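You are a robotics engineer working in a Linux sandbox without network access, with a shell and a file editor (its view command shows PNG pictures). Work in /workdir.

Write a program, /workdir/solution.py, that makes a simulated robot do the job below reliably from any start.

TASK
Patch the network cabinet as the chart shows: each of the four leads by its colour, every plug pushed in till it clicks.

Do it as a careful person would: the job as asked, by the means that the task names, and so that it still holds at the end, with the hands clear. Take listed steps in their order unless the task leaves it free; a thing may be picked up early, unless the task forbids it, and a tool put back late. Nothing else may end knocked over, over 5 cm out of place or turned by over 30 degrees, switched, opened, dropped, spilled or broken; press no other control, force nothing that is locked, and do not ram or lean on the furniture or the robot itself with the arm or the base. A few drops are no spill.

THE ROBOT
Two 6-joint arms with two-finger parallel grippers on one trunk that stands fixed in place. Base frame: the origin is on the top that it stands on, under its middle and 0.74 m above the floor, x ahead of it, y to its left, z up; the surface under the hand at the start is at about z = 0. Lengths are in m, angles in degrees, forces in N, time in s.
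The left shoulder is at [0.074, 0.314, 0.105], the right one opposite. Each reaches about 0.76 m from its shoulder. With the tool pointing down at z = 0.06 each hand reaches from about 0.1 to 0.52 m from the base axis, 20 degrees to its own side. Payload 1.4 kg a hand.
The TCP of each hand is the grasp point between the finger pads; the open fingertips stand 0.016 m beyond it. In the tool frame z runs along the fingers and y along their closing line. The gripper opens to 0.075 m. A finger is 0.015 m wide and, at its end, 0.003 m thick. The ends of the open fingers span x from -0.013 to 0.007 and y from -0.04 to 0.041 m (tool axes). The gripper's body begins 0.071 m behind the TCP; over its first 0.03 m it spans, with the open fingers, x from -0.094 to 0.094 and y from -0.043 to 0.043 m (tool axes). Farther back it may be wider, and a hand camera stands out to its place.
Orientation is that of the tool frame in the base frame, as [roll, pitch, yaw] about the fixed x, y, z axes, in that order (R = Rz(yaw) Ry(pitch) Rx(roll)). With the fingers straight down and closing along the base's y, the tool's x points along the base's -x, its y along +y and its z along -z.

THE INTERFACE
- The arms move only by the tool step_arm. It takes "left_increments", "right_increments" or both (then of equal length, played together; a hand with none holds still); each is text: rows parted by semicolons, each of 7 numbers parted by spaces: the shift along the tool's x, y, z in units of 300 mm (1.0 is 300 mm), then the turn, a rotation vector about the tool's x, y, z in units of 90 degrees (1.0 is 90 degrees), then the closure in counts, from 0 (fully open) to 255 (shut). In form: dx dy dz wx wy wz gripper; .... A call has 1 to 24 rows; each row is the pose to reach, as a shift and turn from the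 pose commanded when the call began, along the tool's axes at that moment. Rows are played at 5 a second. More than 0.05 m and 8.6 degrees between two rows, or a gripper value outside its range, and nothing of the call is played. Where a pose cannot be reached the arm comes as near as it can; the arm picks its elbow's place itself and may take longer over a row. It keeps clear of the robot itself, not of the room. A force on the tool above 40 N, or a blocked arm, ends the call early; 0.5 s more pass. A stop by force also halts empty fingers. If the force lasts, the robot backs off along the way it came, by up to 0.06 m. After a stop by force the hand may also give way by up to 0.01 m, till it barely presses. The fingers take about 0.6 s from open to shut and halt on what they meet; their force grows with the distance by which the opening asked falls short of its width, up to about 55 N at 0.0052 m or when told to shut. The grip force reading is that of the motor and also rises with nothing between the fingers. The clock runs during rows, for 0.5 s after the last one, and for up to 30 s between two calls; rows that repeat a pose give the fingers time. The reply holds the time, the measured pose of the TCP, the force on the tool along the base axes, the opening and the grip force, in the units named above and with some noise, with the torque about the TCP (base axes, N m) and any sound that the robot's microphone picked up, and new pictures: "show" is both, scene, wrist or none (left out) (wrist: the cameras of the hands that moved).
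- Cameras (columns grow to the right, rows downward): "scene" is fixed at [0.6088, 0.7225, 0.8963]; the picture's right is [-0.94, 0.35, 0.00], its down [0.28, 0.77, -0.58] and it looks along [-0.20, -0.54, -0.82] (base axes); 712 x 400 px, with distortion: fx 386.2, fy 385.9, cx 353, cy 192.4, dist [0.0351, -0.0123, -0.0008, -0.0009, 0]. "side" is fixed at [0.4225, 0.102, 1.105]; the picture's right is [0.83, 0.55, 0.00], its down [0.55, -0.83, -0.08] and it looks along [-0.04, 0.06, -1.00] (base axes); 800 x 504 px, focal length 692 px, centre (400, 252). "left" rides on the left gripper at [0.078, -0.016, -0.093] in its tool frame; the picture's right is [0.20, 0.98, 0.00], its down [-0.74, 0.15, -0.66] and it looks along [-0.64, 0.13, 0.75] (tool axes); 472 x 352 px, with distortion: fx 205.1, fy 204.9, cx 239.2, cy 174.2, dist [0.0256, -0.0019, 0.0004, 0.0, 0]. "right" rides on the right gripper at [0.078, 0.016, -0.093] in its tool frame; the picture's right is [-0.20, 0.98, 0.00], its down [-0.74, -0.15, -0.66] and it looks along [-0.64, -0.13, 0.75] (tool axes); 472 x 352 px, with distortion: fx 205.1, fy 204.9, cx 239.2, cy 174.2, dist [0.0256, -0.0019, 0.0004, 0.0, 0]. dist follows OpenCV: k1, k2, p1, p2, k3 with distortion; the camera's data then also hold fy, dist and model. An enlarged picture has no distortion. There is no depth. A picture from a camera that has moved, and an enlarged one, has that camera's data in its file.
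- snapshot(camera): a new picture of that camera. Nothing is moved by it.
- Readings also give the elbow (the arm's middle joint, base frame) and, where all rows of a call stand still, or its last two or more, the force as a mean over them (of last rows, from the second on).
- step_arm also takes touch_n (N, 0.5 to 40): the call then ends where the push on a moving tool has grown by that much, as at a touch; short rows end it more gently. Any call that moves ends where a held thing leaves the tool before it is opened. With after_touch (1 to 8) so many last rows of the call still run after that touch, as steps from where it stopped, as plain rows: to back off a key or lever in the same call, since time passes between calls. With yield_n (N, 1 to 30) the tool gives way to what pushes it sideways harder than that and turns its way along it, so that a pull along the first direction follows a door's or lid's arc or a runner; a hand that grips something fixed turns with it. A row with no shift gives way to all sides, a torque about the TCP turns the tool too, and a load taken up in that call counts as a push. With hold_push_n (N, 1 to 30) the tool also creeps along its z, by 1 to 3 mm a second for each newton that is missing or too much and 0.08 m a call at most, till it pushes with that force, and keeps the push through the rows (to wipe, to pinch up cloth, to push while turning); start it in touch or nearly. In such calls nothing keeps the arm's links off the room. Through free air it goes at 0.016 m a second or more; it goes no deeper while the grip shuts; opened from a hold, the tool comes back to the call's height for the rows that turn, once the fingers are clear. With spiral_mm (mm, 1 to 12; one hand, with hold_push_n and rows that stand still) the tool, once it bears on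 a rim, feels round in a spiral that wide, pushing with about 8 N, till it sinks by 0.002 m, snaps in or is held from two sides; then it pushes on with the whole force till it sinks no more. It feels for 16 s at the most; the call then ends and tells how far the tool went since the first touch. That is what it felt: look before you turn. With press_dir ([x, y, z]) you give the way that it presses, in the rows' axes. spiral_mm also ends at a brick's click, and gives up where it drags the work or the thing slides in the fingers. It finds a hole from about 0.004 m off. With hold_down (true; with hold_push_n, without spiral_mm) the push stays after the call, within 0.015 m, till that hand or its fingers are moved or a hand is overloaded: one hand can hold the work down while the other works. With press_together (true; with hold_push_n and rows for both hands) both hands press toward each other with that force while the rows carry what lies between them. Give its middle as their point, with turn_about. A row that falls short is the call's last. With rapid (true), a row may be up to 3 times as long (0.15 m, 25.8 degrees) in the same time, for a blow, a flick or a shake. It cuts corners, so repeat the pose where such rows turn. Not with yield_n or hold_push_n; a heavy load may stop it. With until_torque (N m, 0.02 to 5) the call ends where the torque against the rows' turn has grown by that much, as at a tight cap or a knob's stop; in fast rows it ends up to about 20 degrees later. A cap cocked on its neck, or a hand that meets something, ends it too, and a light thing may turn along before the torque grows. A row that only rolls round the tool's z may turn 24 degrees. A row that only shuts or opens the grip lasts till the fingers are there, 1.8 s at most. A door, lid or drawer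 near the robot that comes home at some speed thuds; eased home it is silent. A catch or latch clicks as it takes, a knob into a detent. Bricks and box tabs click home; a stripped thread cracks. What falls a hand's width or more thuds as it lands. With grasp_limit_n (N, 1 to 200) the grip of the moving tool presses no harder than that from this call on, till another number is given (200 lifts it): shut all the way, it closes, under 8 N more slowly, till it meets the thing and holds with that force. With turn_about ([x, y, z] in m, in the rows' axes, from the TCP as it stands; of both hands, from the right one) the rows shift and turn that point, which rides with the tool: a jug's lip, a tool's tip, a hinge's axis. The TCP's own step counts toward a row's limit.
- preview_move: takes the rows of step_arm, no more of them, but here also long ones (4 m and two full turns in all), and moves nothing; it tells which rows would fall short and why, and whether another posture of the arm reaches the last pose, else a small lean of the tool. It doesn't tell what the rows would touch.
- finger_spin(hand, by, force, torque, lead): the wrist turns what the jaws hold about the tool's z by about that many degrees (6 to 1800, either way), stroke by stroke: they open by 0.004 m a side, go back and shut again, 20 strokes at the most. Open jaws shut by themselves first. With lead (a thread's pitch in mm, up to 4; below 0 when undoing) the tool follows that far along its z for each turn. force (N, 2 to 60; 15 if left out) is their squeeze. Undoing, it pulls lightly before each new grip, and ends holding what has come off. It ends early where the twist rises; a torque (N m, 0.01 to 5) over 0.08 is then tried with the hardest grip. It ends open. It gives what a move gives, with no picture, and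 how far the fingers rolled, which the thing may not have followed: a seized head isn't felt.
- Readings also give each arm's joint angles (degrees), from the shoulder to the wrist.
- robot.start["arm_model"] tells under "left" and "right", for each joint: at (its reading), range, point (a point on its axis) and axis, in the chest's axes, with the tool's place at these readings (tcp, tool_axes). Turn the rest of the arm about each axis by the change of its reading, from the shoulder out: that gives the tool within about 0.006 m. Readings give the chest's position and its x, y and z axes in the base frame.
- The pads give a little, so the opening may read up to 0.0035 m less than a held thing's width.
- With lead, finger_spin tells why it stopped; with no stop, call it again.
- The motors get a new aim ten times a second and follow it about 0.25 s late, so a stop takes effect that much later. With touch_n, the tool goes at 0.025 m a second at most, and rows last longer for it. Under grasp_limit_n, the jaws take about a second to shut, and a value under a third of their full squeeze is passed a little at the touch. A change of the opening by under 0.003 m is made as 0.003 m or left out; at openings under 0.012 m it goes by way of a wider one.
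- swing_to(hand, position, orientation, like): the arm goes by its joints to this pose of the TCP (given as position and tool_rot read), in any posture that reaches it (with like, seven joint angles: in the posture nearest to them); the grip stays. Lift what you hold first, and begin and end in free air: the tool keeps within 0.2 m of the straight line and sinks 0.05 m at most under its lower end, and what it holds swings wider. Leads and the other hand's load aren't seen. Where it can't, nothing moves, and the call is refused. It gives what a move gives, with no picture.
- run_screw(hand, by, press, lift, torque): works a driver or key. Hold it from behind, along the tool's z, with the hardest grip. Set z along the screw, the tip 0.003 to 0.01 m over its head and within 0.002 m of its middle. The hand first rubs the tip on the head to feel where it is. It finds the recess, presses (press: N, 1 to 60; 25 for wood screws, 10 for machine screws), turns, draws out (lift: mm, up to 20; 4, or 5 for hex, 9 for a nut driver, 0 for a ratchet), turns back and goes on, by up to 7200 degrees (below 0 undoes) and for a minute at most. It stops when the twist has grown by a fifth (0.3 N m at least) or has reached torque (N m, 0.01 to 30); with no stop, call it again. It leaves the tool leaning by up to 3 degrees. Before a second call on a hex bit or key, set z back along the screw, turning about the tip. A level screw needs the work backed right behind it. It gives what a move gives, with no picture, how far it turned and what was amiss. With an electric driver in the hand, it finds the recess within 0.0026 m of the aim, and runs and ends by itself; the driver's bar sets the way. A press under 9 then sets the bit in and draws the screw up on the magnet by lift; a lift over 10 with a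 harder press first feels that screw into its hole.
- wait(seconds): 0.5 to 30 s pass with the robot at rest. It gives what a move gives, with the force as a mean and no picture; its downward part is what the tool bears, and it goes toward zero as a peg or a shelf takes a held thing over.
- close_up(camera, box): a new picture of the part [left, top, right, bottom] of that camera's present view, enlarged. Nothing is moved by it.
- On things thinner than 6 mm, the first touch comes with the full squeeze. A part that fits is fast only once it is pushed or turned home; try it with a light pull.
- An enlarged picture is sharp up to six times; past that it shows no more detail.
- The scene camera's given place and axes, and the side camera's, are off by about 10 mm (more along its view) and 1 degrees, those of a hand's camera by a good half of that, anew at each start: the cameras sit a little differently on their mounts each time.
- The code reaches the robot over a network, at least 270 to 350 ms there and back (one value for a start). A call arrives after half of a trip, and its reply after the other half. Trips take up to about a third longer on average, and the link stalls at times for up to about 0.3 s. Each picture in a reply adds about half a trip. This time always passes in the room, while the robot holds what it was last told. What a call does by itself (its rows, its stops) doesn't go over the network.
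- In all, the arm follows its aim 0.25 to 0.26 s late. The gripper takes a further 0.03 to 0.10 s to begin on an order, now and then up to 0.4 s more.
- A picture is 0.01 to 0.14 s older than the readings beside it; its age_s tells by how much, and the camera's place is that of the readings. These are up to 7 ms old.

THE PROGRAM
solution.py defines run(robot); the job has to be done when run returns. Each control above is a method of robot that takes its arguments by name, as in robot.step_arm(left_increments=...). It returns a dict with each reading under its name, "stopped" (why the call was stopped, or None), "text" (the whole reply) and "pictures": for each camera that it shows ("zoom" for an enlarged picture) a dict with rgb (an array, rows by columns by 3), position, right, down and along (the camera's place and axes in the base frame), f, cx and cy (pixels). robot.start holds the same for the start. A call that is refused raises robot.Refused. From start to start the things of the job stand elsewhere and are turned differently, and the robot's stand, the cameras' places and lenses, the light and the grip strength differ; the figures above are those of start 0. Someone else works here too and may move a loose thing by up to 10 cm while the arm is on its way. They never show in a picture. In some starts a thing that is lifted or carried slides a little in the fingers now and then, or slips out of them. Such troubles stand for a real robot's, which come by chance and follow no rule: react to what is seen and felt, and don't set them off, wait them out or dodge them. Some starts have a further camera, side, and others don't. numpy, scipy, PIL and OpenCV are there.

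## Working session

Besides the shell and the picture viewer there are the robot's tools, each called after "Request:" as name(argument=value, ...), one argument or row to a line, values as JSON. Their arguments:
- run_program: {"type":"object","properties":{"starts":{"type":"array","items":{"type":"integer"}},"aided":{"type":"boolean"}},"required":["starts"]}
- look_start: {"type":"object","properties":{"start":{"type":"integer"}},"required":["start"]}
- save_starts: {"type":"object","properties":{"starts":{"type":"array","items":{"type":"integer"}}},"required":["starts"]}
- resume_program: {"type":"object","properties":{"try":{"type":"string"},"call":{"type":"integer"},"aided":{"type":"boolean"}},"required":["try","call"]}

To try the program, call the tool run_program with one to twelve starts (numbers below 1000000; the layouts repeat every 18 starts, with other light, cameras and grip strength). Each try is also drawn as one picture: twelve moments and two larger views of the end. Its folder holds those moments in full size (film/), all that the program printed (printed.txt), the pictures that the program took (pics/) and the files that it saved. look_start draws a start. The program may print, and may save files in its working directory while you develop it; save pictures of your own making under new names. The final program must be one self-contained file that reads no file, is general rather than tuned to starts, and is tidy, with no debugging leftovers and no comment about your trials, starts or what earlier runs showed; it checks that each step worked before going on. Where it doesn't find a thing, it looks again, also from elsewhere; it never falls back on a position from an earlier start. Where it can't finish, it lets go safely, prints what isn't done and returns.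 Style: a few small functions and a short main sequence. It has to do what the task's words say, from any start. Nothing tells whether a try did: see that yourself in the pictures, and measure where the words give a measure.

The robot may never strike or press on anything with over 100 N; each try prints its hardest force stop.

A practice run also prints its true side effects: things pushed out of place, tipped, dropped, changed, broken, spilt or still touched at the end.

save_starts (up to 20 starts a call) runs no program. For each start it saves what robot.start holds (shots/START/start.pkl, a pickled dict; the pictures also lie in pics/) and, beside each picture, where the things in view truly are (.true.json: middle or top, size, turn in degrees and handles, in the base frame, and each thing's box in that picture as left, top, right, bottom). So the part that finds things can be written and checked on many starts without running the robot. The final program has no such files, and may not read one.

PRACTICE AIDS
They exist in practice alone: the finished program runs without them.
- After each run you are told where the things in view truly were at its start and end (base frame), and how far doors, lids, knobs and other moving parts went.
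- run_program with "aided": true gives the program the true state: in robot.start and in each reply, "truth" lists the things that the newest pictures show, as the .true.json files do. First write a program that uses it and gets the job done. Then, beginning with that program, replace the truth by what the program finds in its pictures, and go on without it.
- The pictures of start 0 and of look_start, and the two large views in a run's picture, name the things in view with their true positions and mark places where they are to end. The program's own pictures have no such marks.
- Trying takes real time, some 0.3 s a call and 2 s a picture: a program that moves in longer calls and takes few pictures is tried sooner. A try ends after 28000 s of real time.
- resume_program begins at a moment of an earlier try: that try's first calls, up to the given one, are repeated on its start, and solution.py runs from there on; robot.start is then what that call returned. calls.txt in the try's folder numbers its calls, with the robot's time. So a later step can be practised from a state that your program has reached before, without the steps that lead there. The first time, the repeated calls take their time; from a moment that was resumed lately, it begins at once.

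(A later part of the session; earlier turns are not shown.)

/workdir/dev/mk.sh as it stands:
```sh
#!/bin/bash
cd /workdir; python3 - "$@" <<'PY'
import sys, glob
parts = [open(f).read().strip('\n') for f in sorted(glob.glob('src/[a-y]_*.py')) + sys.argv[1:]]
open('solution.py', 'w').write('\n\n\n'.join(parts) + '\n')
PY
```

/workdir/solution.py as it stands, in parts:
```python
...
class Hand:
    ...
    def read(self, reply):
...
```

```bash
cd /workdir && cat src/g_survey.py src/h_search.py
```

```text
# ------------------------------------------------------------------ the first look

STUDY = ((0, (0, -70, 150), 0, 10), (0, (-110, -60, 130), -45, 15), (0, (-120, 0, 120), -85, 5), (0, (0, -10, 130), 0, 35),
         (0, (110, -60, 130), 45, 15), (255, (120, 0, 120), 85, 5), (255, (70, 10, 110), -30, 5), (255, (-70, 10, 110), 30, 5),
         (255, (0, -30, 120), 0, 20), (255, (0, 20, 110), 0, -15))  # poses over the cabinet: closure, place, turn and lean


def go_by_joints(hand, q):
    if not hand.follow(by_joints(hand.side, hand.q, np.asarray(q, float))):
        raise Trouble('the arm was stopped on its way')


def lookout(hand, point, lowest=0):
    """Joint angles, with the arm drawn in, at which the camera has a point in the free half of its picture."""
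    def miss(q):
        tool = hand.tool_at(q)
        local = (tool @ hand.mount).local(point)
        return abs(local[1] / local[2] + .36) + max(lowest - tool.p[2], 0)

    swivel = np.clip(heading(point - SHOULDER[hand.side]), -140, 140)
    return min((np.array([swivel, -25, elbow, 86, 90, 0]) for elbow in range(64, 116, 2)), key=miss)


def draw_in(hand):
    """Shuts the fingers and lifts the hand from its start to near the shoulder."""
    hand.grip(0)
    swivel = hand.q[0] + np.sign(SHOULDER[hand.side][1]) * 6
    go_by_joints(hand, (swivel, -20, 105, 85, 90, 0))
    go_by_joints(hand, (swivel, -25, 88, 86, 90, 0))


def sight_cabinet(hand, point):
    """Looks toward a point and then at what seems to be the cabinet; gives its frame, the view and its sockets."""
    go_by_joints(hand, lookout(hand, point))
    score, cabinet = guess_cabinet(hand.look())
    if score > .5:
        go_by_joints(hand, lookout(hand, cabinet.p))
        view = hand.look(cabinet.p + FACE * Z, 1.5)
        cabinet = guess_cabinet(view)[1]
        sockets = match_sockets(view, cabinet, 30)
        if len(sockets) >= 7:
            return cabinet, view, sockets
    return None


def choose_hand(hands):
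    """The hand whose arm faces the cabinet, and its sighting of the cabinet. The other arm turns aside."""
    for inward, far in ((15, 300), (-20, 230), (40, 230), (-20, 380), (45, 380)):
        for hand in hands:
            sighting = sight_cabinet(hand, upright(*SHOULDER[hand.side][:2], -inward * np.sign(SHOULDER[hand.side][1]))(far * X))
            if sighting:
                main, other = sorted(hands, key=lambda each: abs(sighting[0].local(SHOULDER[each.side])[0]))
                sighting = sighting if main is hand else sight_cabinet(main, sighting[0].p)
            if sighting:
                go_by_joints(other, (60 * np.sign(SHOULDER[other.side][1]), -25, 88, 86, 90, 0))
                return main, sighting
    raise Trouble('the cabinet is not to be seen')


def study_chart(cell):
    """Finds the chart and reads it."""
    hand, views, middle = cell.hand, [], cell.cabinet((-50, 280, 110))
    for aside in (0, -90, 90):
        go_by_joints(hand, lookout(hand, middle + cell.cabinet.R @ (aside, 0, 30)))
        views.append(hand.look(middle, 1.4))
        cell.chart, score = find_chart(views, cell.cabinet)
        plan = score > .4 * len(views) and read_chart(views, cell.chart)
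        if plan:
            return plan
    raise Trouble('the chart cannot be read')


def measure_arm(cell, sightings):
    """Looks at the sockets and the fingertips from many sides and calibrates the arm by them."""
    hand = cell.hand
    for shift in ((0, 0, 0), (25, -20, 10), (-25, -35, 5)):
        for closure, place, turn, lean in STUDY:
            pose = cell.raised(Pose(cell.cabinet(np.add(place, shift)), tool_axes(cell.front + turn, lean)), 0)
            if pose and cell.allows(pose, 15) and cell.route([pose], place[2]):
                hand.closure = closure
                cell.travel(pose, place[2])
                view = hand.look()
                sightings.append((view, match_sockets(view, cell.cabinet, 20)))
        sightings = [each for each in sightings if each[1]]
        cell.cabinet, error = calibrate(hand, cell.cabinet, sightings, fingertips(hand.views))
        if len(sightings) >= 5 and error < 1.2:
            return
    raise Trouble('the arm could not be calibrated')


def survey(robot):
    """Gives the cell and the sockets for each lead."""
    hands = [Hand(robot, side) for side in SHOULDER]
    for hand in hands:
        draw_in(hand)
    hand, (cabinet, view, sockets) = choose_hand(hands)
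    cell = Cell(hand, calibrate(hand, cabinet, [(view, sockets)])[0])
    plan = study_chart(cell)
    measure_arm(cell, [(view, sockets)])
    return cell, plan


# ------------------------------------------------------------------ finding a plug

def resting_place(cell, view, pixel):
    """Where a plug lies that is seen at this pixel: on one of the boxes, or else on the table."""
    high, low = view.at_height(pixel, FACE + 6), view.at_height(pixel, 6)
    return high if any(inside(cell.cabinet.local(high), box) for box in (SWITCH, PANEL, SUPPLY)) else low


def table_sight(cell, view, colour, darkest=.41):
    """The colour map of a view, and the mask of where a free plug would be hidden or could not be told from known things."""
    _, shade, hidden = sight(view, colour, darkest)
    hidden |= view.covered([(cell.chart @ BOARD)(block(-225, 225, 0, 315, 0, 1)), *(block(*limits) for limits in STAND),
                            *(cell.cabinet(socket_place(name) + block(-8, 8, -7, 7, 0, 38)) for name in cell.plugged)])
    if colour == 'black':
        top, whole = (view.covered([cell.cabinet(block(*SUPPLY, low, FACE))]) for low in (FACE, 0))
        hidden |= grown(whole & ~top, view.f / 150)
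    return shade, hidden


def plug_spots(cell, view, colour):
    """Places where the picture has a patch of the colour that is as thick as a plug or two, the likeliest first."""
    shade, hidden = table_sight(cell, view, colour)
    shade = shade * ~hidden
    depth = cv2.distanceTransform((cv2.resize(shade, None, fx=3, fy=3) > .5).astype(np.uint8), cv2.DIST_L2, 5) / 3
    rated = []
    for row, column in np.argwhere((depth > 1) & (depth == cv2.dilate(depth, np.ones((9, 9))))):
        point = resting_place(cell, view, (np.array([column, row]) - 1) / 3)
        thickness = 2 * depth[row, column] * view.pose.local(point)[2] / view.f
        if 8 < thickness < 32 and np.linalg.norm(point - SHOULDER[view.hand.side]) < 700:
            around = view.sample(shade, point + 26 * AROUND[None] @ view.pose.R.T).mean()
            local = cell.cabinet.local(point)
            doubt = max(14 - thickness, 0) / 10 + around + inside(local, TRAY) + max(np.linalg.norm(local) - 350, 0) / 200
            rated += [(doubt, point)] if around < .45 else []
    return [point for _, point in sorted(rated, key=lambda each: each[0])]


def outline_matches(view, votes, parts, spot):
    """Poses near a spot at which a level plug's outline parts the pixels that vote for its colour from those against."""
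    scale = view.f / view.pose.local(spot)[2]
    steps = np.mgrid[-64:65, -64:65][::-1].transpose(1, 2, 0)
    pixels = (view.project(spot) + scale * steps).astype(np.float32)
    votes = cv2.remap(cv2.GaussianBlur(votes, (0, 0), scale / 2), pixels[..., 0], pixels[..., 1], cv2.INTER_LINEAR)
    yaws, scores = range(0, 360, 10), []
    for yaw in yaws:
        plug = upright(*spot[:2], yaw, spot[2])
        body, sleeve, nose, cable = (outside(view.project(plug(part)), pixels[32:-32, 32:-32].reshape(-1, 2)) / scale for part in (*parts, CABLE))
        solid = (np.minimum(body, sleeve) < 0) & ((nose > 0) | (plug.local(view.pose.p)[0] < 14))
        weights = np.where(solid, 1, -1 * ((np.minimum(body, sleeve) < 3) & (cable > 0) | (nose < 0)))
        scores.append(cv2.matchTemplate(votes, weights.reshape(65, 65).astype(np.float32), cv2.TM_CCORR) / abs(weights).sum())
    best = np.max(scores, axis=0)
    for row, column in np.argwhere((best > .42) & (best == cv2.dilate(best, np.ones((17, 17))))):
        if 0 < row < 64 and 0 < column < 64:
            yield best[row, column], pixels[32 + row, 32 + column], yaws[np.argmax(scores, axis=0)[row, column]]


def shine(view, plug):
    """How much a bright streak stands out along a plug's nose, up to .5."""
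    light = view.sample(balanced(view).max(axis=2), grid(plug @ Pose((19, 0, 1)), 3, 6, .5))
    return min(np.median(light[6:-6].max(axis=0) - np.maximum(light[:10].min(axis=0), light[-10:].min(axis=0))), .5)


def lying_plugs(cell, view, colour, spot, darkest=.41):
    """The plugs of a colour that a close view shows around a spot."""
    shade, hidden = table_sight(cell, view, colour, darkest)
    scale, plugs = view.f / view.pose.local(spot)[2], []
    matches = outline_matches(view, ((2 * shade - 1) * ~hidden).astype(np.float32), plug_parts(colour), spot)
    for score, pixel, yaw in sorted(matches, key=lambda match: -match[0])[:4]:
        place = resting_place(cell, view, pixel)
        plug = upright(*place[:2], yaw, place[2])
        for blur, near in ((1.5, 4), (.5, 2)):
            own = view.covered([plug(part) for part in (*plug_parts(colour), CABLE)])
            neighbours = grown((shade > .5) & ~grown(own, near * scale), (near + .5) * scale)
            plug, wrong, area = min((fit_plug([(view, shade, hidden | neighbours)], plug_parts(colour, rolled), plug, (8, 8, 3, 12, 8, 15), (blur,),
                                              lambda plug: [min(plug.p[2] - 5, 0)]) for rolled in (False, True)[:1 + (colour != 'black')]),
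                                    key=lambda fit: (fit[1] + 1) / (fit[2] + 1))
        if (area > 300 and wrong < .045 * area and (colour != 'black' or score + .4 * shine(view, plug) > .68)
                and all(np.linalg.norm(plug.p - each.p) > 11 for each in plugs)):
            plugs.append(plug)
    return plugs


def plugs_in_sight(cell, colour, near=None):
    """The free plugs of a colour that the camera sees from here, one by one; with `near`, the nearest first."""
    hand, searched, found = cell.hand, [], []
    cell.view = view = hand.look()
    spots = plug_spots(cell, view, colour)
    for spot in spots if near is None else sorted([near + 10 * X, *spots], key=lambda spot: np.linalg.norm(spot - near)):
        if len(searched) < 5 and all(np.linalg.norm(spot - each) > 20 for each in searched):
            searched.append(spot)
            close = hand.look(spot, np.clip(np.linalg.norm(spot - view.pose.p) / 70, 2.4, 6))
            plugs = lying_plugs(cell, close, colour, spot)
            if not plugs and colour == 'black':  # its top may gleam
                plugs = [plug for plug in lying_plugs(cell, close, colour, spot, .58) if not inside(cell.cabinet.local(plug.p), TRAY, 8)]
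            for plug in sorted(plugs, key=lambda plug: np.linalg.norm(plug.p - (spot if near is None else near))):
                if all(np.linalg.norm(plug.p - each) > 11 for each in found):
                    found.append(plug.p)
                    yield plug


def litter(cell, own=None):
    """A function that tells what part of some points lay under leads at the last look.

    The plug `own` is left out and its lead counts half.
    """
    view = cell.view
    shades = [colour_map(view, colour) * ~view.gripper() for colour in COLOURS]
    if own:
        region = grown(view.covered([own(part) for part in (*plug_parts('red'), np.vstack([ring(-14, 4), ring(-38, 4)]))]), 2)
        shade = max(shades, key=lambda each: each[region].sum())
        shade *= ~region / 2
    mask = np.max(shades, axis=0)
    return lambda points: view.sample(mask, points).mean()


def lead_cloud(cell, colour, views):
    """Points in space that have the lead's colour in nearly all of the views that show them."""
    votes, cloud = [], []
    for view in views:
        shade, hidden = table_sight(cell, view, colour)
        hidden |= view.covered([cell.cabinet(block(*SUPPLY, 0, FACE))]) & (colour == 'black')
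        votes.append(np.where(grown((shade > .5) & ~hidden, 1), 1, -1.5 * ~hidden).astype(np.float32))
    for height in range(3, 130, 3):
        points = grid(cell.cabinet @ Pose((0, -90, height)), 480, 300, 3)
        cloud.append(points[sum(view.sample(each, points) for view, each in zip(views, votes)) > 2.5])
    return np.vstack(cloud)


def cable_pieces(cloud):
    """Level frames along the cable in a cloud of points, from its thickest and lowest part on: that is a free plug."""
    tree, taken = KDTree(cloud), []
    end = cloud[np.argmax(tree.query_ball_point(cloud, 12, return_length=True) - cloud[:, 2])]
    for point in cloud[np.argsort(np.linalg.norm(cloud - end, axis=1) + 2 * cloud[:, 2])]:
        if np.linalg.norm(point - end) < 130 and all(np.linalg.norm((point - each) * (1, 1, .5)) > 15 for each in taken):
            taken.append(point)
            around = cloud[tree.query_ball_point(point, 13)]
            if len(around) > 10:
                middle = around.mean(axis=0)
                along = np.linalg.svd((around - middle)[:, :2], full_matrices=False)[2][0]
                yield upright(*middle[:2], heading(along), max(middle[2] - 3, FACE + 7 if middle[2] > FACE - 2 else 5))


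def viewpoints(cell, near):
    """Poses from which to look around a point. Each shows as much as it can of what the earlier ones have not shown well."""
    hand, camera, options = cell.hand, cell.hand.views[-1], []
    table = grid(Pose(near * (1, 1, 0)), 450, 450, 25)
    wanted = 1 / (1 + (np.linalg.norm(table - near, axis=-1) / 140) ** 4)
    free = (~grown(camera.gripper(), 15)).astype(np.float32)
    for swivel, out, turn in product(range(-100, 101, 20), (210, 300, 400), (0, -85, 85)):
        facing = cell.homeward(cell.cabinet.p) + swivel
        pose = cell.raised(Pose(upright(*SHOULDER[hand.side][:2], facing)(-out * X), tool_axes(facing + turn, 0)), CRUISE + 10)
        if pose and cell.allows(pose, 15):
            points = camera.tool(pose.local(table))
            sharp = np.minimum(380 / np.linalg.norm(points - camera.pose.p, axis=-1), 1) ** 3
            options.append((pose, camera.sample(free, points) * camera.shows(points, 20) * sharp * (.8 if turn else 1)))
    while options:
        pose, shown = options.pop(np.argmax([(shown * wanted).sum() for _, shown in options]))
        if cell.route([pose]):
            wanted *= 1 - .8 * shown
            yield pose
```

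```bash
cd /workdir && cat src/i_handle.py
```

```text
# ------------------------------------------------------------------ taking a plug

LIGHT, EASY, FIRM = 4, 14, 50  # grips: a plug turns freely in the light one, and a socket can right it in the easy one
HEAVY = 9  # N, more than it takes to lift a lead
OPEN = 28  # the fingers' gap around a plug


def pinching(point, axes):
    """The tool's pose with its pinch at a point."""
    return Pose(point - axes @ PINCH, axes)


def above(pose):
    """The pose from which the fingers come down to a grasp."""
    return (pose + 14 * Z) @ Pose(-12 * Z)


class Grasp:
    """A way to take a lying plug. It is cheap with the camera over the nose, the hand about upright and room to spare."""

    def __init__(self, reverse, skew, lean, aside, hold, room):
        self.turn, self.lean, self.aside, (self.along, self.gap, cost), self.room = reverse + skew, lean, aside, hold, room
        self.awkward = reverse or self.along != HOLDS[0][0] or lean > 15  # it only serves to lay the plug anew
        self.cost = (cost + 35 * bool(self.awkward) + abs(lean) / 2 + max(lean, 0) / 2 + abs(aside)
                     + abs(skew) * (.4 + (OPEN - self.gap) / 10) + 10 * (3 - room))

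    def pose(self, plug):
        facing = heading(plug.R[:, 0]) + self.turn
        return pinching(plug(self.along * X), rotation(self.aside * upright(0, 0, facing).R[:, 0]) @ tool_axes(facing, self.lean))

    def fits(self, cell, pose):
        """Whether the fingers have room all the way from open to shut, so that no wall is between them."""
        edges = np.vstack([finger_edges(gap) for gap in range(self.gap, -1, -5)])
        return cell.room(pose(edges)).min() > self.room and cell.allows(pose, -5) and cell.allows(above(pose))

    def sweep(self, plug):
        """Points that the fingertips come down on and pass over."""
        return grid(Pose(plug(self.along * X), upright(0, 0, heading(plug.R[:, 0]) + self.turn).R), 7, self.gap / 2 + 4, 1)


class Slide(Grasp):
    """In place of a grasp, the shut fingers press on a plug that lies by a wall and draw it clear."""

    def pose(self, plug):
        return super().pose(plug) + 11 * Z

    def fits(self, cell, pose):
        return pose.p[2] < FACE and cell.way_out(pose.p) is not None and super().fits(cell, pose)

    def carry_out(self, cell, plug):
        hand, pose = cell.hand, self.pose(plug)
        cell.failed.append(pose)
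        cell.travel(above(pose), 0)
        lower_to(hand, pose, 11, 17 + plug.p[2])
        hand.line(hand.target + 42 * cell.way_out(pose.p), 4)
        let_go(hand)


HOLDS = ((-6, OPEN, 0), (-6, 21, 4), (8, OPEN, 4), (8, 21, 8), (20, 20, 16), (-27, 21, 12), (-27, 14, 18))  # place along the plug, gap, cost
GRASPS = [Grasp(*each) for each in product((0, 180), (0, -14, 14, -28, 28), (0, -10, 6, -22, 14, 26, 38), (0, -8, 8, -17, 17), HOLDS, (3, .5))]
GRASPS += [Slide(*each) for each in product((0, 180), (0,), (0, -20, 20), (0, -10, 10), ((0, 0, 8),), (3, .5))]
CABLE_GRASPS = [Grasp(*each) for each in product((0, 180), (0, -25, 25), (0, -20, 25), (0,), ((0, OPEN, 0), (0, 20, 8)), (3,))]


def best_grasp(cell, plug, grasps=GRASPS):
    """The cheapest grasp that has room and that the arm can get to, with its cost; leads in the way and failures make it dearer."""
    covered, refused = litter(cell, plug), []

    def cost(grasp):
        tried = sum(np.exp(-(np.divide(grasp.pose(plug).apart(each), (10, 25)) ** 2).sum()) for each in cell.failures_near(plug.p))
        return grasp.cost + 500 * covered(grasp.sweep(plug)) + 30 * tried

    for grasp in sorted(grasps, key=cost):
        pose = grasp.pose(plug)
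        if len(refused) < 20 and all(pose.apart(each)[1] > 15 for each in refused) and grasp.fits(cell, pose):
            if cell.route([above(pose), pose], LOW):
                return grasp, cost(grasp)
            refused.append(pose)
    return None, np.inf


def best_plug(cell, colour, near=None, most=2):
    """Of the lead's free plugs in sight, the one that is best to take, and its grasp; or None. One `near` a point is preferred."""
    def way(plug):
        return np.linalg.norm(plug.p - cell.cabinet.p) / 4 + (0 if near is None else np.linalg.norm(plug.p - near) / 2)

    plugs = (plug for plug in plugs_in_sight(cell, colour, near) if len(cell.failures_near(plug.p, cell.shifted)) < 3)
    choices = [(plug, *best_grasp(cell, plug)) for plug in islice(plugs, 1 if cell.sockets_with(colour) else most)]
    plug, grasp, _ = min(choices, key=lambda each: each[2] + way(each[0]), default=(None,) * 3)
    return grasp and (plug, grasp)


def approach(cell, colour, plug, grasp):
    """Brings the open fingers over a plug. Gives the plug's pose as seen from there, and the grasp."""
    hand = cell.hand
    try:
        for attempt in range(5):
            last, pose, hand.closure = plug.p, grasp.pose(plug), closure_for(grasp.gap)
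            hover = pose + 35 * Z if cell.allows(pose + 35 * Z) and cell.route([pose + 35 * Z], LOW) else above(pose)
            cell.travel(hover, CRUISE if hand.pose.apart(hover)[0] > 60 else 0)
            plug, grasp = best_plug(cell, colour, last, 1 if attempt else 2) or (None, None)
            if not plug:
                raise Trouble('the plug is gone or cannot be reached')
            cell.last_seen[colour] = plug.p
            if np.less(grasp.pose(plug).apart(pose), (9, 20)).all() or attempt > 1 and np.linalg.norm(plug.p - last) < 6:
                return plug, grasp
        raise Trouble('the plug does not stay where it is seen')
    except Trouble:
        cell.failed.append(pose)
        raise


def lower_to(hand, pose, force, way):
    hand.line(pose + 14 * Z)
    if hand.force[2] > 12:
        raise Trouble('the fingers have met something above the plug')
    hand.settle(pose + 14 * Z, 1.2, 3)
    hand.push(force, way)


def grip_at(hand, pose):
    lower_to(hand, pose, 12, 19)
    hand.line(hand.target + max(hand.pose.p[2] - hand.target.p[2], 0) * Z)
    if hand.pose.p[2] > pose.p[2] + 7:
        raise Trouble('the fingers do not get down to the plug')
    hand.grip(0, FIRM)


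def by_edges(colour, gap):
    return gap > (12.3 if colour == 'black' else 14.7)


def take(cell, colour, plug, grasp):
    """Sets the fingers down around a plug, grips it and lifts it. One that lies on an edge is gripped again from aside."""
    hand, pose = cell.hand, grasp.pose(plug)
    cell.failed.append(pose)
    hand.closure = closure_for(grasp.gap)
    cell.travel(above(pose), 0)
    grip_at(hand, pose)
    for aside in (20, -20, 13, -13):
        tilted = pinching(pose(PINCH), rotation(aside * level(pose.R[:, 0])) @ pose.R)
        if by_edges(colour, hand.gap) and not grasp.awkward and grasp.fits(cell, tilted):
            hand.grip(max(grasp.gap, 24))
            grip_at(hand, tilted)
    hand.line(hand.target + 20 * Z, 10)
    if hand.force[2] < -HEAVY:
        hand.line(pose, 5)
        hand.grip(grasp.gap + 3)
        raise Trouble('the fingers have caught something heavier than a lead')
    if not .8 < hand.gap < 19:
        raise Trouble('the fingers have missed the plug')
    hand.load = np.array([*FINGERTIPS, *pose.local(plug([33 * X, -24 * X]))])
    cell.failed.pop()


def let_go(hand):
    hand.grip(OPEN)
    hand.load = FINGERTIPS
    hand.line(hand.target @ Pose(-35 * Z), 10)


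def lay_down(cell, colour, axes, nose, height=8):
    """Lays the held plug beside the cabinet where it is easy to take. At the tool's `axes` its nose has the heading `nose`."""
    hand, last = cell.hand, cell.last_seen[colour]
    places = [cell.cabinet((u, v, 6)) for u in range(-300, 301, 20) for v in range(-240, 91, 30)]
    places = [place for place in places if np.linalg.norm(place - last) > 25 and cell.room(place) > 45
              and np.linalg.norm(place - SHOULDER[hand.side]) > 210]
    covered, options = litter(cell), []
    for place in places:
        cost = (np.linalg.norm(place - last) + 600 * covered(grid(Pose(place), 36, 36, 3)) + 2.5 * max(60 - cell.room(place), 0)
                + sum(3 * max(np.linalg.norm(place - each) - 200, 0) for each in cell.sockets_with(colour)))
        for turn in range(-180, 180, 15):
            if abs(wrap(nose + turn - cell.homeward(place))) < 70:
                goal, again = pinching(place + (height - 6) * Z, rotation(turn * Z) @ axes), pinching(place, tool_axes(nose + turn, 0))
                options.append((cost + abs(turn) / 2 + 6 * max(16 - hand.margin(again + 35 * Z), 0), goal, again))
    goals = ((goal, again) for _, goal, again in sorted(options, key=lambda option: option[0])
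             if cell.allows(again, 15) and cell.allows(goal, -5) and cell.allows(goal + 25 * Z))
    for goal, again in islice(goals, 60):
        if cell.route([goal + 20 * Z, goal, goal @ Pose(-45 * Z), again, again + 60 * Z], LOW - 15):
            cell.travel(goal + 20 * Z, LOW - 15)
            hand.push(12, 20)
            cell.last_seen[colour] = goal(PINCH) * (1, 1, 0)
            break
    let_go(hand)


class Held:
    """The plug between the fingers: its pose in the tool's frame, as last seen."""

    def __init__(self, cell, colour, expected):
        self.cell, self.hand, self.colour = cell, cell.hand, colour
        self.measure(expected)

    def measure(self, expected):
        """Looks at the plug: here, or else over the bare table. A black one does not show against the cabinet."""
        cell, hand = self.cell, self.hand
        if hand.gap < 9 or by_edges(self.colour, hand.gap):
            raise Trouble('the plug is not flat between the fingers')
        self.rolled = self.colour != 'black' and hand.gap < 12.3  # gripped by its broad faces
        self.parts = plug_parts(self.colour, self.rolled)
        here = hand.target
        elsewhere = (pinching(cell.cabinet((u, v, 75)), here.R) for u in (-250, -200, 200, 250) for v in (20, -60, -140))
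        elsewhere = (pose for pose in sorted(elsewhere, key=lambda pose: here.apart(pose)[0])
                     if hand.target.apart(pose)[0] > 45 and cell.allows(pose, 10) and cell.route([pose], LOW))
        for attempt in range(3):
            camera, middle = (cell.cabinet.local(hand.pose(point)) for point in (hand.mount.p, (0, 0, 22)))
            behind = camera + (middle - camera) * np.outer(camera[2] - (0, FACE), 1 / (camera - middle)[2])
            if self.colour != 'black' or not inside(behind, TRAY, 15).any() or attempt == 2:
                self.pose = fit_held(hand.look(hand.pose((0, 0, 18)), 3.2), self.colour, self.parts, expected)
                if self.pose:
                    self.tip, self.angle = self.pose(self.parts[2][:, 0].max() * X), droop(self.pose)
                    hand.load = np.array([*FINGERTIPS, self.tip, self.pose(-24 * X)])
                    return
            cell.travel(next(elsewhere, here), LOW)
        raise Trouble('the plug does not sit well in the fingers')

    def tip_at(self, point, facing, tilt=0):
        """The tool's pose that has the plug's tip at a point and its nose `tilt` from straight down."""
        axes = tool_axes(facing, self.angle - tilt)
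        return Pose(point - axes @ self.tip, axes)


def shift_lead(cell, colour, views):
    """Takes a lead by its cable and lays it beside the cabinet."""
    hand, cloud, cell.shifted = cell.hand, lead_cloud(cell, colour, views), len(cell.failed)
    for piece in cable_pieces(cloud) if len(cloud) else ():
        cell.view = min(views, key=lambda view: np.linalg.norm(view.project(piece.p) - view.centre * (1, .5)))
        grasp, cost = best_grasp(cell, piece, CABLE_GRASPS)
        if cost < 65:
            cell.travel(above(grasp.pose(piece)))
            take(cell, colour, piece, grasp)
            hand.load = np.array([*FINGERTIPS, 65 * Z])
            cell.last_seen[colour] = cell.cabinet((np.copysign(260, cell.cabinet.local(piece.p)[0]), 20, 0))
            return lay_down(cell, colour, tool_axes(0, 0), 0, 15)


def choose_plug(cell, colour, name):
    """Looks for the free plugs of a lead until it sees one that can be taken; gives it and the grasp."""
    near = cell.last_seen.get(colour, cell.cabinet((np.copysign(260, SOCKETS[name][0]), -70, 0)))
    first = len(cell.hand.views)
    for anchor in cell.sockets_with(colour):
        near = anchor + (near - anchor) * min(1, 190 / np.linalg.norm(near - anchor))
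    for pose in islice(viewpoints(cell, near), 10):
        cell.travel(pose)
        choice = best_plug(cell, colour)
        if choice:
            return choice
    shift_lead(cell, colour, cell.hand.views[first:])
    raise Trouble('no free plug lay so that it could be taken')


def fetch(cell, colour, name):
    """Finds a free plug of the lead and takes it. One that lies awkwardly is first laid anew."""
    for _ in range(4):
        plug, grasp = approach(cell, colour, *choose_plug(cell, colour, name))
        if isinstance(grasp, Slide):
            grasp.carry_out(cell, plug)
            continue
        take(cell, colour, plug, grasp)
        if not grasp.awkward:
            return Held(cell, colour, droop(grasp.pose(plug).inverse() @ plug))
        lay_down(cell, colour, grasp.pose(plug).R, heading(plug.R[:, 0]) + (grasp.turn + 90) % 180 - 90)
    raise Trouble('the plug keeps lying awkwardly')
```

```bash
cd /workdir && cat src/j_plug_in.py src/y_main.py; cat dev/hook.py dev/notes.py
```

```text
# ------------------------------------------------------------------ plugging in

BESIDE = 15  # how far from a socket the tip is first set down
SUNK = 1.9  # from this depth on the tip is in the mouth
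PROBES = ((0, 0), (3, 0), (-3, 0), (0, 3), (0, -3), (6, 0), (-6, 0))  # where it feels for the mouth
ROCKS = ((7, 0, EASY), (0, 0, FIRM), (14, 0, FIRM), (8, 7, FIRM), (8, -7, FIRM), (24, 0, EASY), (24, 0, FIRM),
         (-6, 0, EASY), (-6, 0, FIRM))  # further pushes on a plug that binds: how far ahead and aside, and the grip


def turning_path(cell, held, u, turn, lean, final):
    """Poses that dip the plug's tip behind the switch and draw it against the switch until the fingers are there too, and two
    that raise the hand again. They lie well beyond where the hand gets, since the wrist gives way."""
    def behind(distance, height, axes):
        return pinching(edge((0, distance, height)), axes)

    edge, tilt = cell.cabinet @ upright(u, SWITCH[3], turn, FACE), max(min(40, held.angle - 12), held.angle - lean)
    dipped = held.tip_at(edge((0, (8 if held.colour == 'black' else 6) + abs(turn) / 8, -13)), cell.front + turn, tilt)
    _, distance, height = edge.local(dipped(PINCH))
    leaning, end = dipped.R, tool_axes(cell.front + turn, final)
    return [behind(distance + 10, 38, leaning), behind(distance, min(max(height, 7), 11), leaning), behind(distance - 14, -2, leaning),
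            behind(-12, -4, dipped.toward(Pose(R=end), .2).R), behind(-14, -3, end), behind(13, 2, end), behind(14, 48, end)]


def loosen(hand):
    """Eases the grip until a plug can turn in it."""
    for _ in range(3):
        hand.grip(0, LIGHT)
        if hand.squeeze < 10:
            return
        hand.grip(0, FIRM)


def plan_turning(cell, held):
    """A turning path on the side from which the plug has come, and its final lean."""
    side = np.sign(cell.cabinet.local(cell.last_seen[held.colour])[0])
    taken = np.array([SOCKETS[name][0] for name in cell.plugged])

    def cost(option):
        u, turn, lean, final = option
        crowded = (30 - abs(u - taken)).max(initial=0)
        return abs(u - 90 * side) + 6 * crowded + 200 * (u * side < -10) + 4 * abs(turn) + 2 * final - 3 * lean

    options = sorted(product(range(-110, 111, 10), (0, -14, 14, -26, 26), (50, 43, 36), (-14, -4, 8)), key=cost)
    paths = ((turning_path(cell, held, *option), option[-1]) for option in options)
    for path, final in islice((each for each in paths if all(cell.allows(pose, -3) for pose in each[0])), 150):
        beyond = [pose + -4 * cell.cabinet.R[:, 1] for pose in path]
        if cell.hand.reaches([cell.hand.joints(pose) for pose in beyond]) and cell.route(beyond, LOW):
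            return path, final
    raise Trouble('there is no room to turn the plug')


def turn_nose_down(cell, held):
    """Turns the plug between the fingers until it points nearly along them."""
    hand, enough = cell.hand, 26
    for attempt in range(5):
        if held.angle < enough:
            return
        if attempt == 4:
            raise Trouble('the plug cannot be turned nose down')
        path, final = plan_turning(cell, held)
        cell.travel(path[0], LOW)
        hand.settle(path[0], 1.5)
        loosen(hand)
        path = [pose + (hand.target.p - hand.pose.p) for pose in path]
        hand.trace(sum((straight(a, b, 4, 4) for a, b in zip([hand.target] + path[1:], path[1:5])), []))
        hand.grip(0, FIRM)
        hand.trace(straight(hand.target, path[5], 8) + straight(path[5], path[6], 12))
        held.measure(24 + .6 * final)
        enough = max(enough + 4, 34 + .6 * final)


def pose_at_socket(cell, held, name, attempt):
    """A pose of the tool that has the plug's tip at the mouth of a socket, with room to push it in, and the plug's tilt in it."""
    socket, side = cell.socket(name), 90 * np.sign(SOCKETS[name][0]) * (-1) ** attempt
    turns = side * np.array([0, 1, -1, 2, -2, 3, -3]) / 3 if name in ROUND else (side, -side) if held.rolled else (0,)
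    for tilt, turn in product((0, 4, -4, 8, -8, 12, -12, 16, 20), turns):
        pose = held.tip_at(socket, cell.front + turn, tilt)
        ahead = level(pose.R[:, 0])
        poses = [pose + (16 * Z - BESIDE * ahead), pose + 12 * Z, pose + -12 * Z]
        if all(cell.allows(each, -8) for each in poses) and cell.route([*poses, pose + (6 * ahead - 22 * Z)], LOW):
            return pose, tilt
    raise Trouble('the socket is out of reach')


def dab(held, point):
    """Lowers the plug's tip on a point, making up for the soft joints on the way, and presses lightly. Gives where it gets."""
    hand = held.hand
    for height in (10, 6.5, 3.5):
        hand.line(hand.target + (point + height * Z - hand.pose(held.tip)))
    hand.push(8, 20)
    return hand.pose(held.tip)


def enters(held, point):
    """Dabs at a point of a box's top and tells whether the tip sinks in. On the mouth's edge it sinks a little and is stirred."""
    hand = held.hand
    raise_tip(held, point[2] + 13)
    if .7 < point[2] - dab(held, point)[2] < SUNK:
        hand.trace([hand.target + step for step in (*7 * AROUND, 0 * Z)])
        hand.push(11 - hand.force[2], 5)
    return point[2] - hand.pose(held.tip)[2] >= SUNK


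def raise_tip(held, height):
    hand = held.hand
    slack = hand.target + (hand.pose(held.tip) - hand.target(held.tip))
    hand.trace(straight(hand.target, slack, 12) + straight(slack, slack + (height - slack(held.tip)[2]) * Z, 6))


def open_sockets(cell, view, names):
    """The pixels of those of these sockets that the view shows empty."""
    found = {name: find_socket(view, cell.cabinet, name, 6) for name in names if view.shows(cell.socket(name), 10)}
    return {name: pixel for name, pixel in found.items() if pixel is not None}


def feel_for_socket(cell, held, name, ahead):
    """Sets the tip down beside a socket, so that the camera has both on one plane. Gives where the hand has to think the socket."""
    tip = dab(held, cell.socket(name) - BESIDE * ahead + 3 * Z)
    view = cell.hand.look()
    sockets = open_sockets(cell, view, set(SOCKETS) - set(cell.plugged))
    if sockets:
        correct(view, cell.cabinet, sockets)
    mouth = view.at_height(sockets.get(name, view.project(cell.socket(name))), FACE)
    return tip + (mouth - view.at_height(view.project(view.tool(held.tip)), FACE + .5)) * (1, 1, 0)


def press_home(hand, ahead, tilt):
    """Pushes a plug that stands in its socket until it clicks, rocking it if need be; tells whether it has."""
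    if not hand.clicked and not tilt:
        hand.push(HARDEST, 40)
    for forth, aside, grip in ROCKS:
        aim = hand.pose + (forth * ahead + aside * np.cross(Z, ahead) - 1.5 * Z)
        if not hand.clicked and hand.reaches([hand.joints(aim + -6 * Z)]):
            hand.line(aim, 5)
            hand.grip(0, grip)
            if not hand.clicked:
                hand.push(1.5 * grip - hand.force[2], 45)
    hand.ease()
    return hand.clicked


def insert(cell, held, name, attempt):
    """Finds the socket's mouth with the upright plug and pushes it in. Tells whether it has clicked."""
    hand, (pose, tilt) = cell.hand, pose_at_socket(cell, held, name, attempt)
    ahead = level(pose.R[:, 0])
    cell.travel(pose + (16 * Z - BESIDE * ahead), LOW)
    mouth = feel_for_socket(cell, held, name, ahead)
    if any(enters(held, mouth + forth * ahead + aside * np.cross(Z, ahead)) for forth, aside in PROBES):
        if press_home(hand, ahead, tilt):
            return True
        hand.grip(0, FIRM)
    raise_tip(held, mouth[2] + 20)
    return False


def withdraw(cell):
    """Lets go of a plug in its socket. A hand that has turned toward the other leads turns back from under their arches."""
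    let_go(cell.hand)
    here = cell.hand.target
    turn = wrap(heading(here.R[:, 0]) - cell.front)
    if abs(turn) > 20 and any(turn * (SOCKETS[name][0] - cell.cabinet.local(here.p)[0]) > 0 for name in cell.plugged):
        cell.travel(Pose(here.p, rotation(-turn * Z) @ here.R), 0)


# ------------------------------------------------------------------ the job

ORDER = ('green', 'red', 'yellow', 'black')  # from the middle of the cabinet outward


def attempted(step, *arguments):
    """Runs a step and tells whether it has worked."""
    try:
        step(*arguments)
    except Trouble as trouble:
        print('%s: %s' % (step.__name__, trouble))
        return False
    return True


def connect(cell, colour, name):
    """Puts a free plug of the lead into a socket."""
    held = fetch(cell, colour, name)
    for attempt in range(3):
        turn_nose_down(cell, held)
        if insert(cell, held, name, attempt):
            cell.plugged[name], cell.failed, cell.shifted = colour, [], 0
            return withdraw(cell)
        held.measure(held.angle)
    raise Trouble('the plug does not click in')


def free_hand(cell, colour):
    """Lays down what the fingers hold and lifts the hand clear."""
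    hand = cell.hand
    attempted(hand.line, hand.target + 15 * Z, 8)
    hand.steady()
    if not (hand.closure == 255 and hand.gap > .8 and attempted(lay_down, cell, colour, tool_axes(0, -20), 0, 26)):
        attempted(let_go, hand)


def follow_cabinet(cell):
    """Looks at the cabinet and takes up its new place if it has been moved."""
    score, guess = guess_cabinet(cell.hand.look())
    view = cell.hand.look((guess if score > .5 else cell.cabinet).p + FACE * Z, 1.7)
    sockets = {name: pixel for name, pixel in find_sockets(view, guess, 15).items() if name not in cell.plugged} if score > .5 else {}
    if len(sockets) > 1:
        fit = least_squares(lambda x: np.r_[socket_errors(view, guess @ upright(*x), sockets, view.pose), x / 10], np.zeros(3))
        found = guess @ upright(*fit.x)
        if abs(fit.fun).max() < 2 and np.greater(found.apart(cell.cabinet), (5, 2)).any():
            cell.cabinet = found
    return view


def inspect(cell):
    """Draws the arm back, looks at the cabinet and forgets the plugs that are no longer in their sockets."""
    cell.travel(next(viewpoints(cell, cell.cabinet.p), cell.hand.target))
    view = follow_cabinet(cell)
    for name, colour in list(cell.plugged.items()):
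        _, shade, hidden = sight(view, colour, .41)
        body = grid(Pose(cell.socket(name) + 16 * Z, view.pose.R), 6, 8, 1)
        seen = view.sample((~hidden).astype(np.float32), body)
        if seen.mean() > .3 and np.average(view.sample(shade, body), weights=seen) < .25:
            del cell.plugged[name]


def run(robot):
    try:
        cell, plan = survey(robot)
    except Trouble as trouble:
        return print('No lead is patched: %s.' % trouble)
    wanted = {name: colour for colour in ORDER for name in plan[colour]}
    for _ in range(3):
        for name, _ in product(wanted, range(6)):
            if name not in cell.plugged and not attempted(connect, cell, wanted[name], name):
                free_hand(cell, wanted[name])
                attempted(inspect, cell)
        attempted(inspect, cell)
        if cell.plugged == wanted:
            return print('All four leads are patched.')
    print('Not done:', ', '.join('%s plug in %s' % (colour, name) for name, colour in wanted.items() if name not in cell.plugged))
# ---- development hooks
import pickle, time, traceback
np.set_printoptions(suppress=True, precision=1, linewidth=250)
class Spy:
    def __init__(s, robot):
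        s.r = robot; s.start = robot.start; s.Refused = robot.Refused; s.n = 0; s.k = 0; s.last = robot.start; s.f = open('log.pkl', 'wb')
        pickle.dump(('start', {}, robot.start), s.f)
    def __getattr__(s, name):
        def call(**kw):
            o = getattr(s.r, name)(**kw); s.n += 1; s.last = o
            if s.f.tell() > 30e6: s.f.close(); s.k += 1; s.f = open('log%02d.pkl' % s.k, 'wb')
            pickle.dump((name, kw, o), s.f); s.f.flush()
            return o
        return call
# ---- logs the truth beside the program's beliefs (aided runs); never feeds it back
NOTES = open('notes.txt', 'w'); W = {}
def note(*a):
    NOTES.write(' '.join([str(W['spy'].n)] + [str(x) for x in a]) + '\n'); NOTES.flush()
def fixed_shot(at=None, zoom=1, cam=None):
    r = W['spy']; pics = r.start['pictures']; cam = cam or ('side' if 'side' in pics else 'scene'); c = pics[cam]
    if at is None: return r.snapshot(camera=cam)
    size = np.array(c['rgb'].shape[1::-1]); l = camera_pose(c).local(at); m = np.array([c['cx'], c['cy']]) + c['f'] * l[:2] / l[2]
    k = np.clip(m - size / zoom / 2, 0, size - size / zoom)
    return r.close_up(camera=cam, box=[float(v) for v in (*k, *k + size / zoom)])
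def true_near(point, colour):
    """the true plug nearest to a point, in the cabinet's frame"""
    cell = W['cell']; ts = [t for t in W.get('truth') or [] if t['name'] == colour + ' plug']
    if not ts: return None
    t = min(ts, key=lambda t: np.linalg.norm(W['T'].local(np.array(t['centre']) * 1e3) - cell.cabinet.local(point)))
    return W['T'].local(np.array(t['centre']) * 1e3).round().astype(int), t['tilt'], int(wrap(t['yaw'] - 90 - heading(-W['T'].R[:, 1])))
def watch(name, after, owner=None):
    space = owner.__dict__ if owner else globals(); f = space[name]
    def g(*a, **k):
        out = f(*a, **k); after(out, *a, **k); return out
    g.__name__ = name; setattr(owner, name, g) if owner else space.__setitem__(name, g)
def _survey(out, robot):
    W['cell'] = out[0]; W['cab'] = out[0].cabinet; t = [t for t in robot.start.get('truth') or [] if t['name'] == 'network cabinet']
    W['T'] = upright(t[0]['centre'][0] * 1e3, t[0]['centre'][1] * 1e3, t[0]['yaw']) if t else None
    h = out[0].hand; c = out[0]; pickle.dump((h.offsets, h.mount.p, h.mount.R, c.cabinet.p, c.cabinet.R, h.base.p, h.base.R), open('cal.pkl', 'wb'))
    pickle.dump((h.side, c.chart.p, c.chart.R, out[1]), open('cell.pkl', 'wb'))
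    note('survey', h.side, 'PLAN WRONG' * (out[1] != {'yellow': ('LINE IN', 'UPLINK'), 'green': ('BEDROOM', '1'), 'red': ('WALL PAD', '2'), 'black': ('DC OUT', 'POWER')}))
watch('survey', _survey)
def _look(out, hand, *a, **k): W['truth'] = W['spy'].last.get('truth')
watch('look', _look, Hand)
def said(p): c = W['cell']; return '%s az %d' % (c.cabinet.local(p.p).round().astype(int), wrap(heading(p.R[:, 0]) - c.front))
watch('approach', lambda o, cell, colour, *a: note(' grasp', said(o[0]), 'cost %d' % o[1].cost, *([o[1].turn, o[1].lean, o[1].aside, o[1].along, o[1].gap] if o[1].cost else []), '| true', true_near(o[0].p, colour)))
watch('lay_down', lambda o, cell, colour, *a: note(' laid', cell.cabinet.local(cell.last_seen[colour]).round()))
def _measure(o, held, *a):
    h = held.hand; W['held'] = held; t = true_near(h.pose(held.pose.p), held.colour)
    lean = np.degrees(np.arcsin(-unit(h.pose.R[:, 0] * (1, 1, 0)) @ h.pose.R[:, 2]))
    note('  held', held.pose.p, '%.0f' % held.angle, 'R' * held.rolled, *(('| %.0f%+d' % (lean, t[1]), 'err', (W['cell'].cabinet.local(h.pose(held.pose(1.5 * X))) - t[0]).round()) if t else ()))
watch('measure', _measure, Held)
def _feel(o, cell, held, name, ahead):
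    W['mouth'] = o; W['F'] = np.column_stack([ahead, np.cross(Z, ahead), Z]); note('  mouth', (o - cell.socket(name)) @ W['F'], 'lean %.0f' % np.degrees(np.arcsin(-ahead @ cell.hand.pose.R[:, 2])))
watch('feel_for_socket', _feel)
watch('pose_at_socket', lambda o, *a: (W.pop('mouth', 0), o[1] and note('  tilt', o[1])))
watch('turning_path', lambda o, c, h, *a: W.update(opt=a))
watch('plan_turning', lambda *a: note('  pivot', *W['opt']))
watch('shift_lead', lambda *a: note('  SHIFTED'))
watch('dab', lambda o, held, p: 'mouth' in W and note('  dab', (o - W['mouth']) @ W['F']))
watch('press_home', lambda o, hand, *a, **k: note('  press', ((hand.pose(W['held'].tip) - W['mouth']) @ W['F']).round(), 'SNAP' * hand.clicked))
_connect = connect
def connect(cell, colour, name):
    note(colour, name); W['n'] = W.get('n', 0) + 1
    _connect(cell, colour, name)
watch('inspect', lambda o, cell: note('inspect', len(cell.plugged), *(['MOVED', W['cab'].local(cell.cabinet.p)] if cell.cabinet is not W['cab'] else [])))
_print = print
def print(*a): note('!!', *a); _print(*a)
_run = run
def run(robot):
    W['spy'] = Spy(robot)
    try: _run(W['spy'])
    except Exception: note('CRASH', ''.join(traceback.format_exc().splitlines(True)[-7:])[-700:])
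```

```bash
cd /workdir && cat dev/x1.py; diff dev/watch.py dev/notes.py; cp solution.py bak/solution_clean_062.py; dev/mk.sh dev/hook.py dev/watch.py dev/x1.py && python3 -c "import ast;ast.parse(open('solution.py').read())"; df -h /workdir | tail -1; du -sh runs; cat tmp/sum.py
```

```text
W['cap']=22
24c24
<     W['T'] = upright(t[0]['centre'][0] * 1e3, t[0]['centre'][1] * 1e3, t[0]['yaw']) if t else out[0].cabinet
---
>     W['T'] = upright(t[0]['centre'][0] * 1e3, t[0]['centre'][1] * 1e3, t[0]['yaw']) if t else None
50c50
<     note(colour, name); W['n'] = W.get('n', 0) + 1; assert W['n'] < W.get('cap', 15)
---
>     note(colour, name); W['n'] = W.get('n', 0) + 1
53,54c53,54
< watch('choose_plug', lambda o, cell, *a: fixed_shot(cell.cabinet.p, 1.4))
< def print(*a): note('!!', *a)
---
> _print = print
> def print(*a): note('!!', *a); _print(*a)
/dev/vda        252G  7.7G   74G  10% /
6.0G	runs
"""only what was out of the ordinary"""
import sys,re,glob,subprocess
for pat in sys.argv[1:]:
  for d in sorted(glob.glob(f'/workdir/runs/{pat}*')):
    run=d.split('/')[-1];print('#',run);ok=[]
    for l in subprocess.run(['/workdir/tmp/nt.sh',run],capture_output=True,text=True).stdout.splitlines():
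        if re.fullmatch(r'\d+ survey \w+ ; ',l): continue
        plain=l.count('dab')<=2 and l.count('held')<=3 and '!!' not in l and l.count('laid')<=1 and 'SNAP' in l and l.count('press')==1
        if plain: w=l.split();ok.append(w[0]+w[1][0]+'L'*l.count('laid')+'R'*(' R|' in l or ' R;' in l)+'p'*(l.count('held')-2)+'d'*(l.count('dab')-1))
        elif re.fullmatch(r'\d+ inspect \d; ',l) or 'All four' in l: ok.append('i'+l.split()[2][0])
        else: print(re.sub(r'(dab [^;]*; ){3,}(dab [^;]*; )',r'dab... \2',l)[:600])
    print('  ok:',*ok)
```

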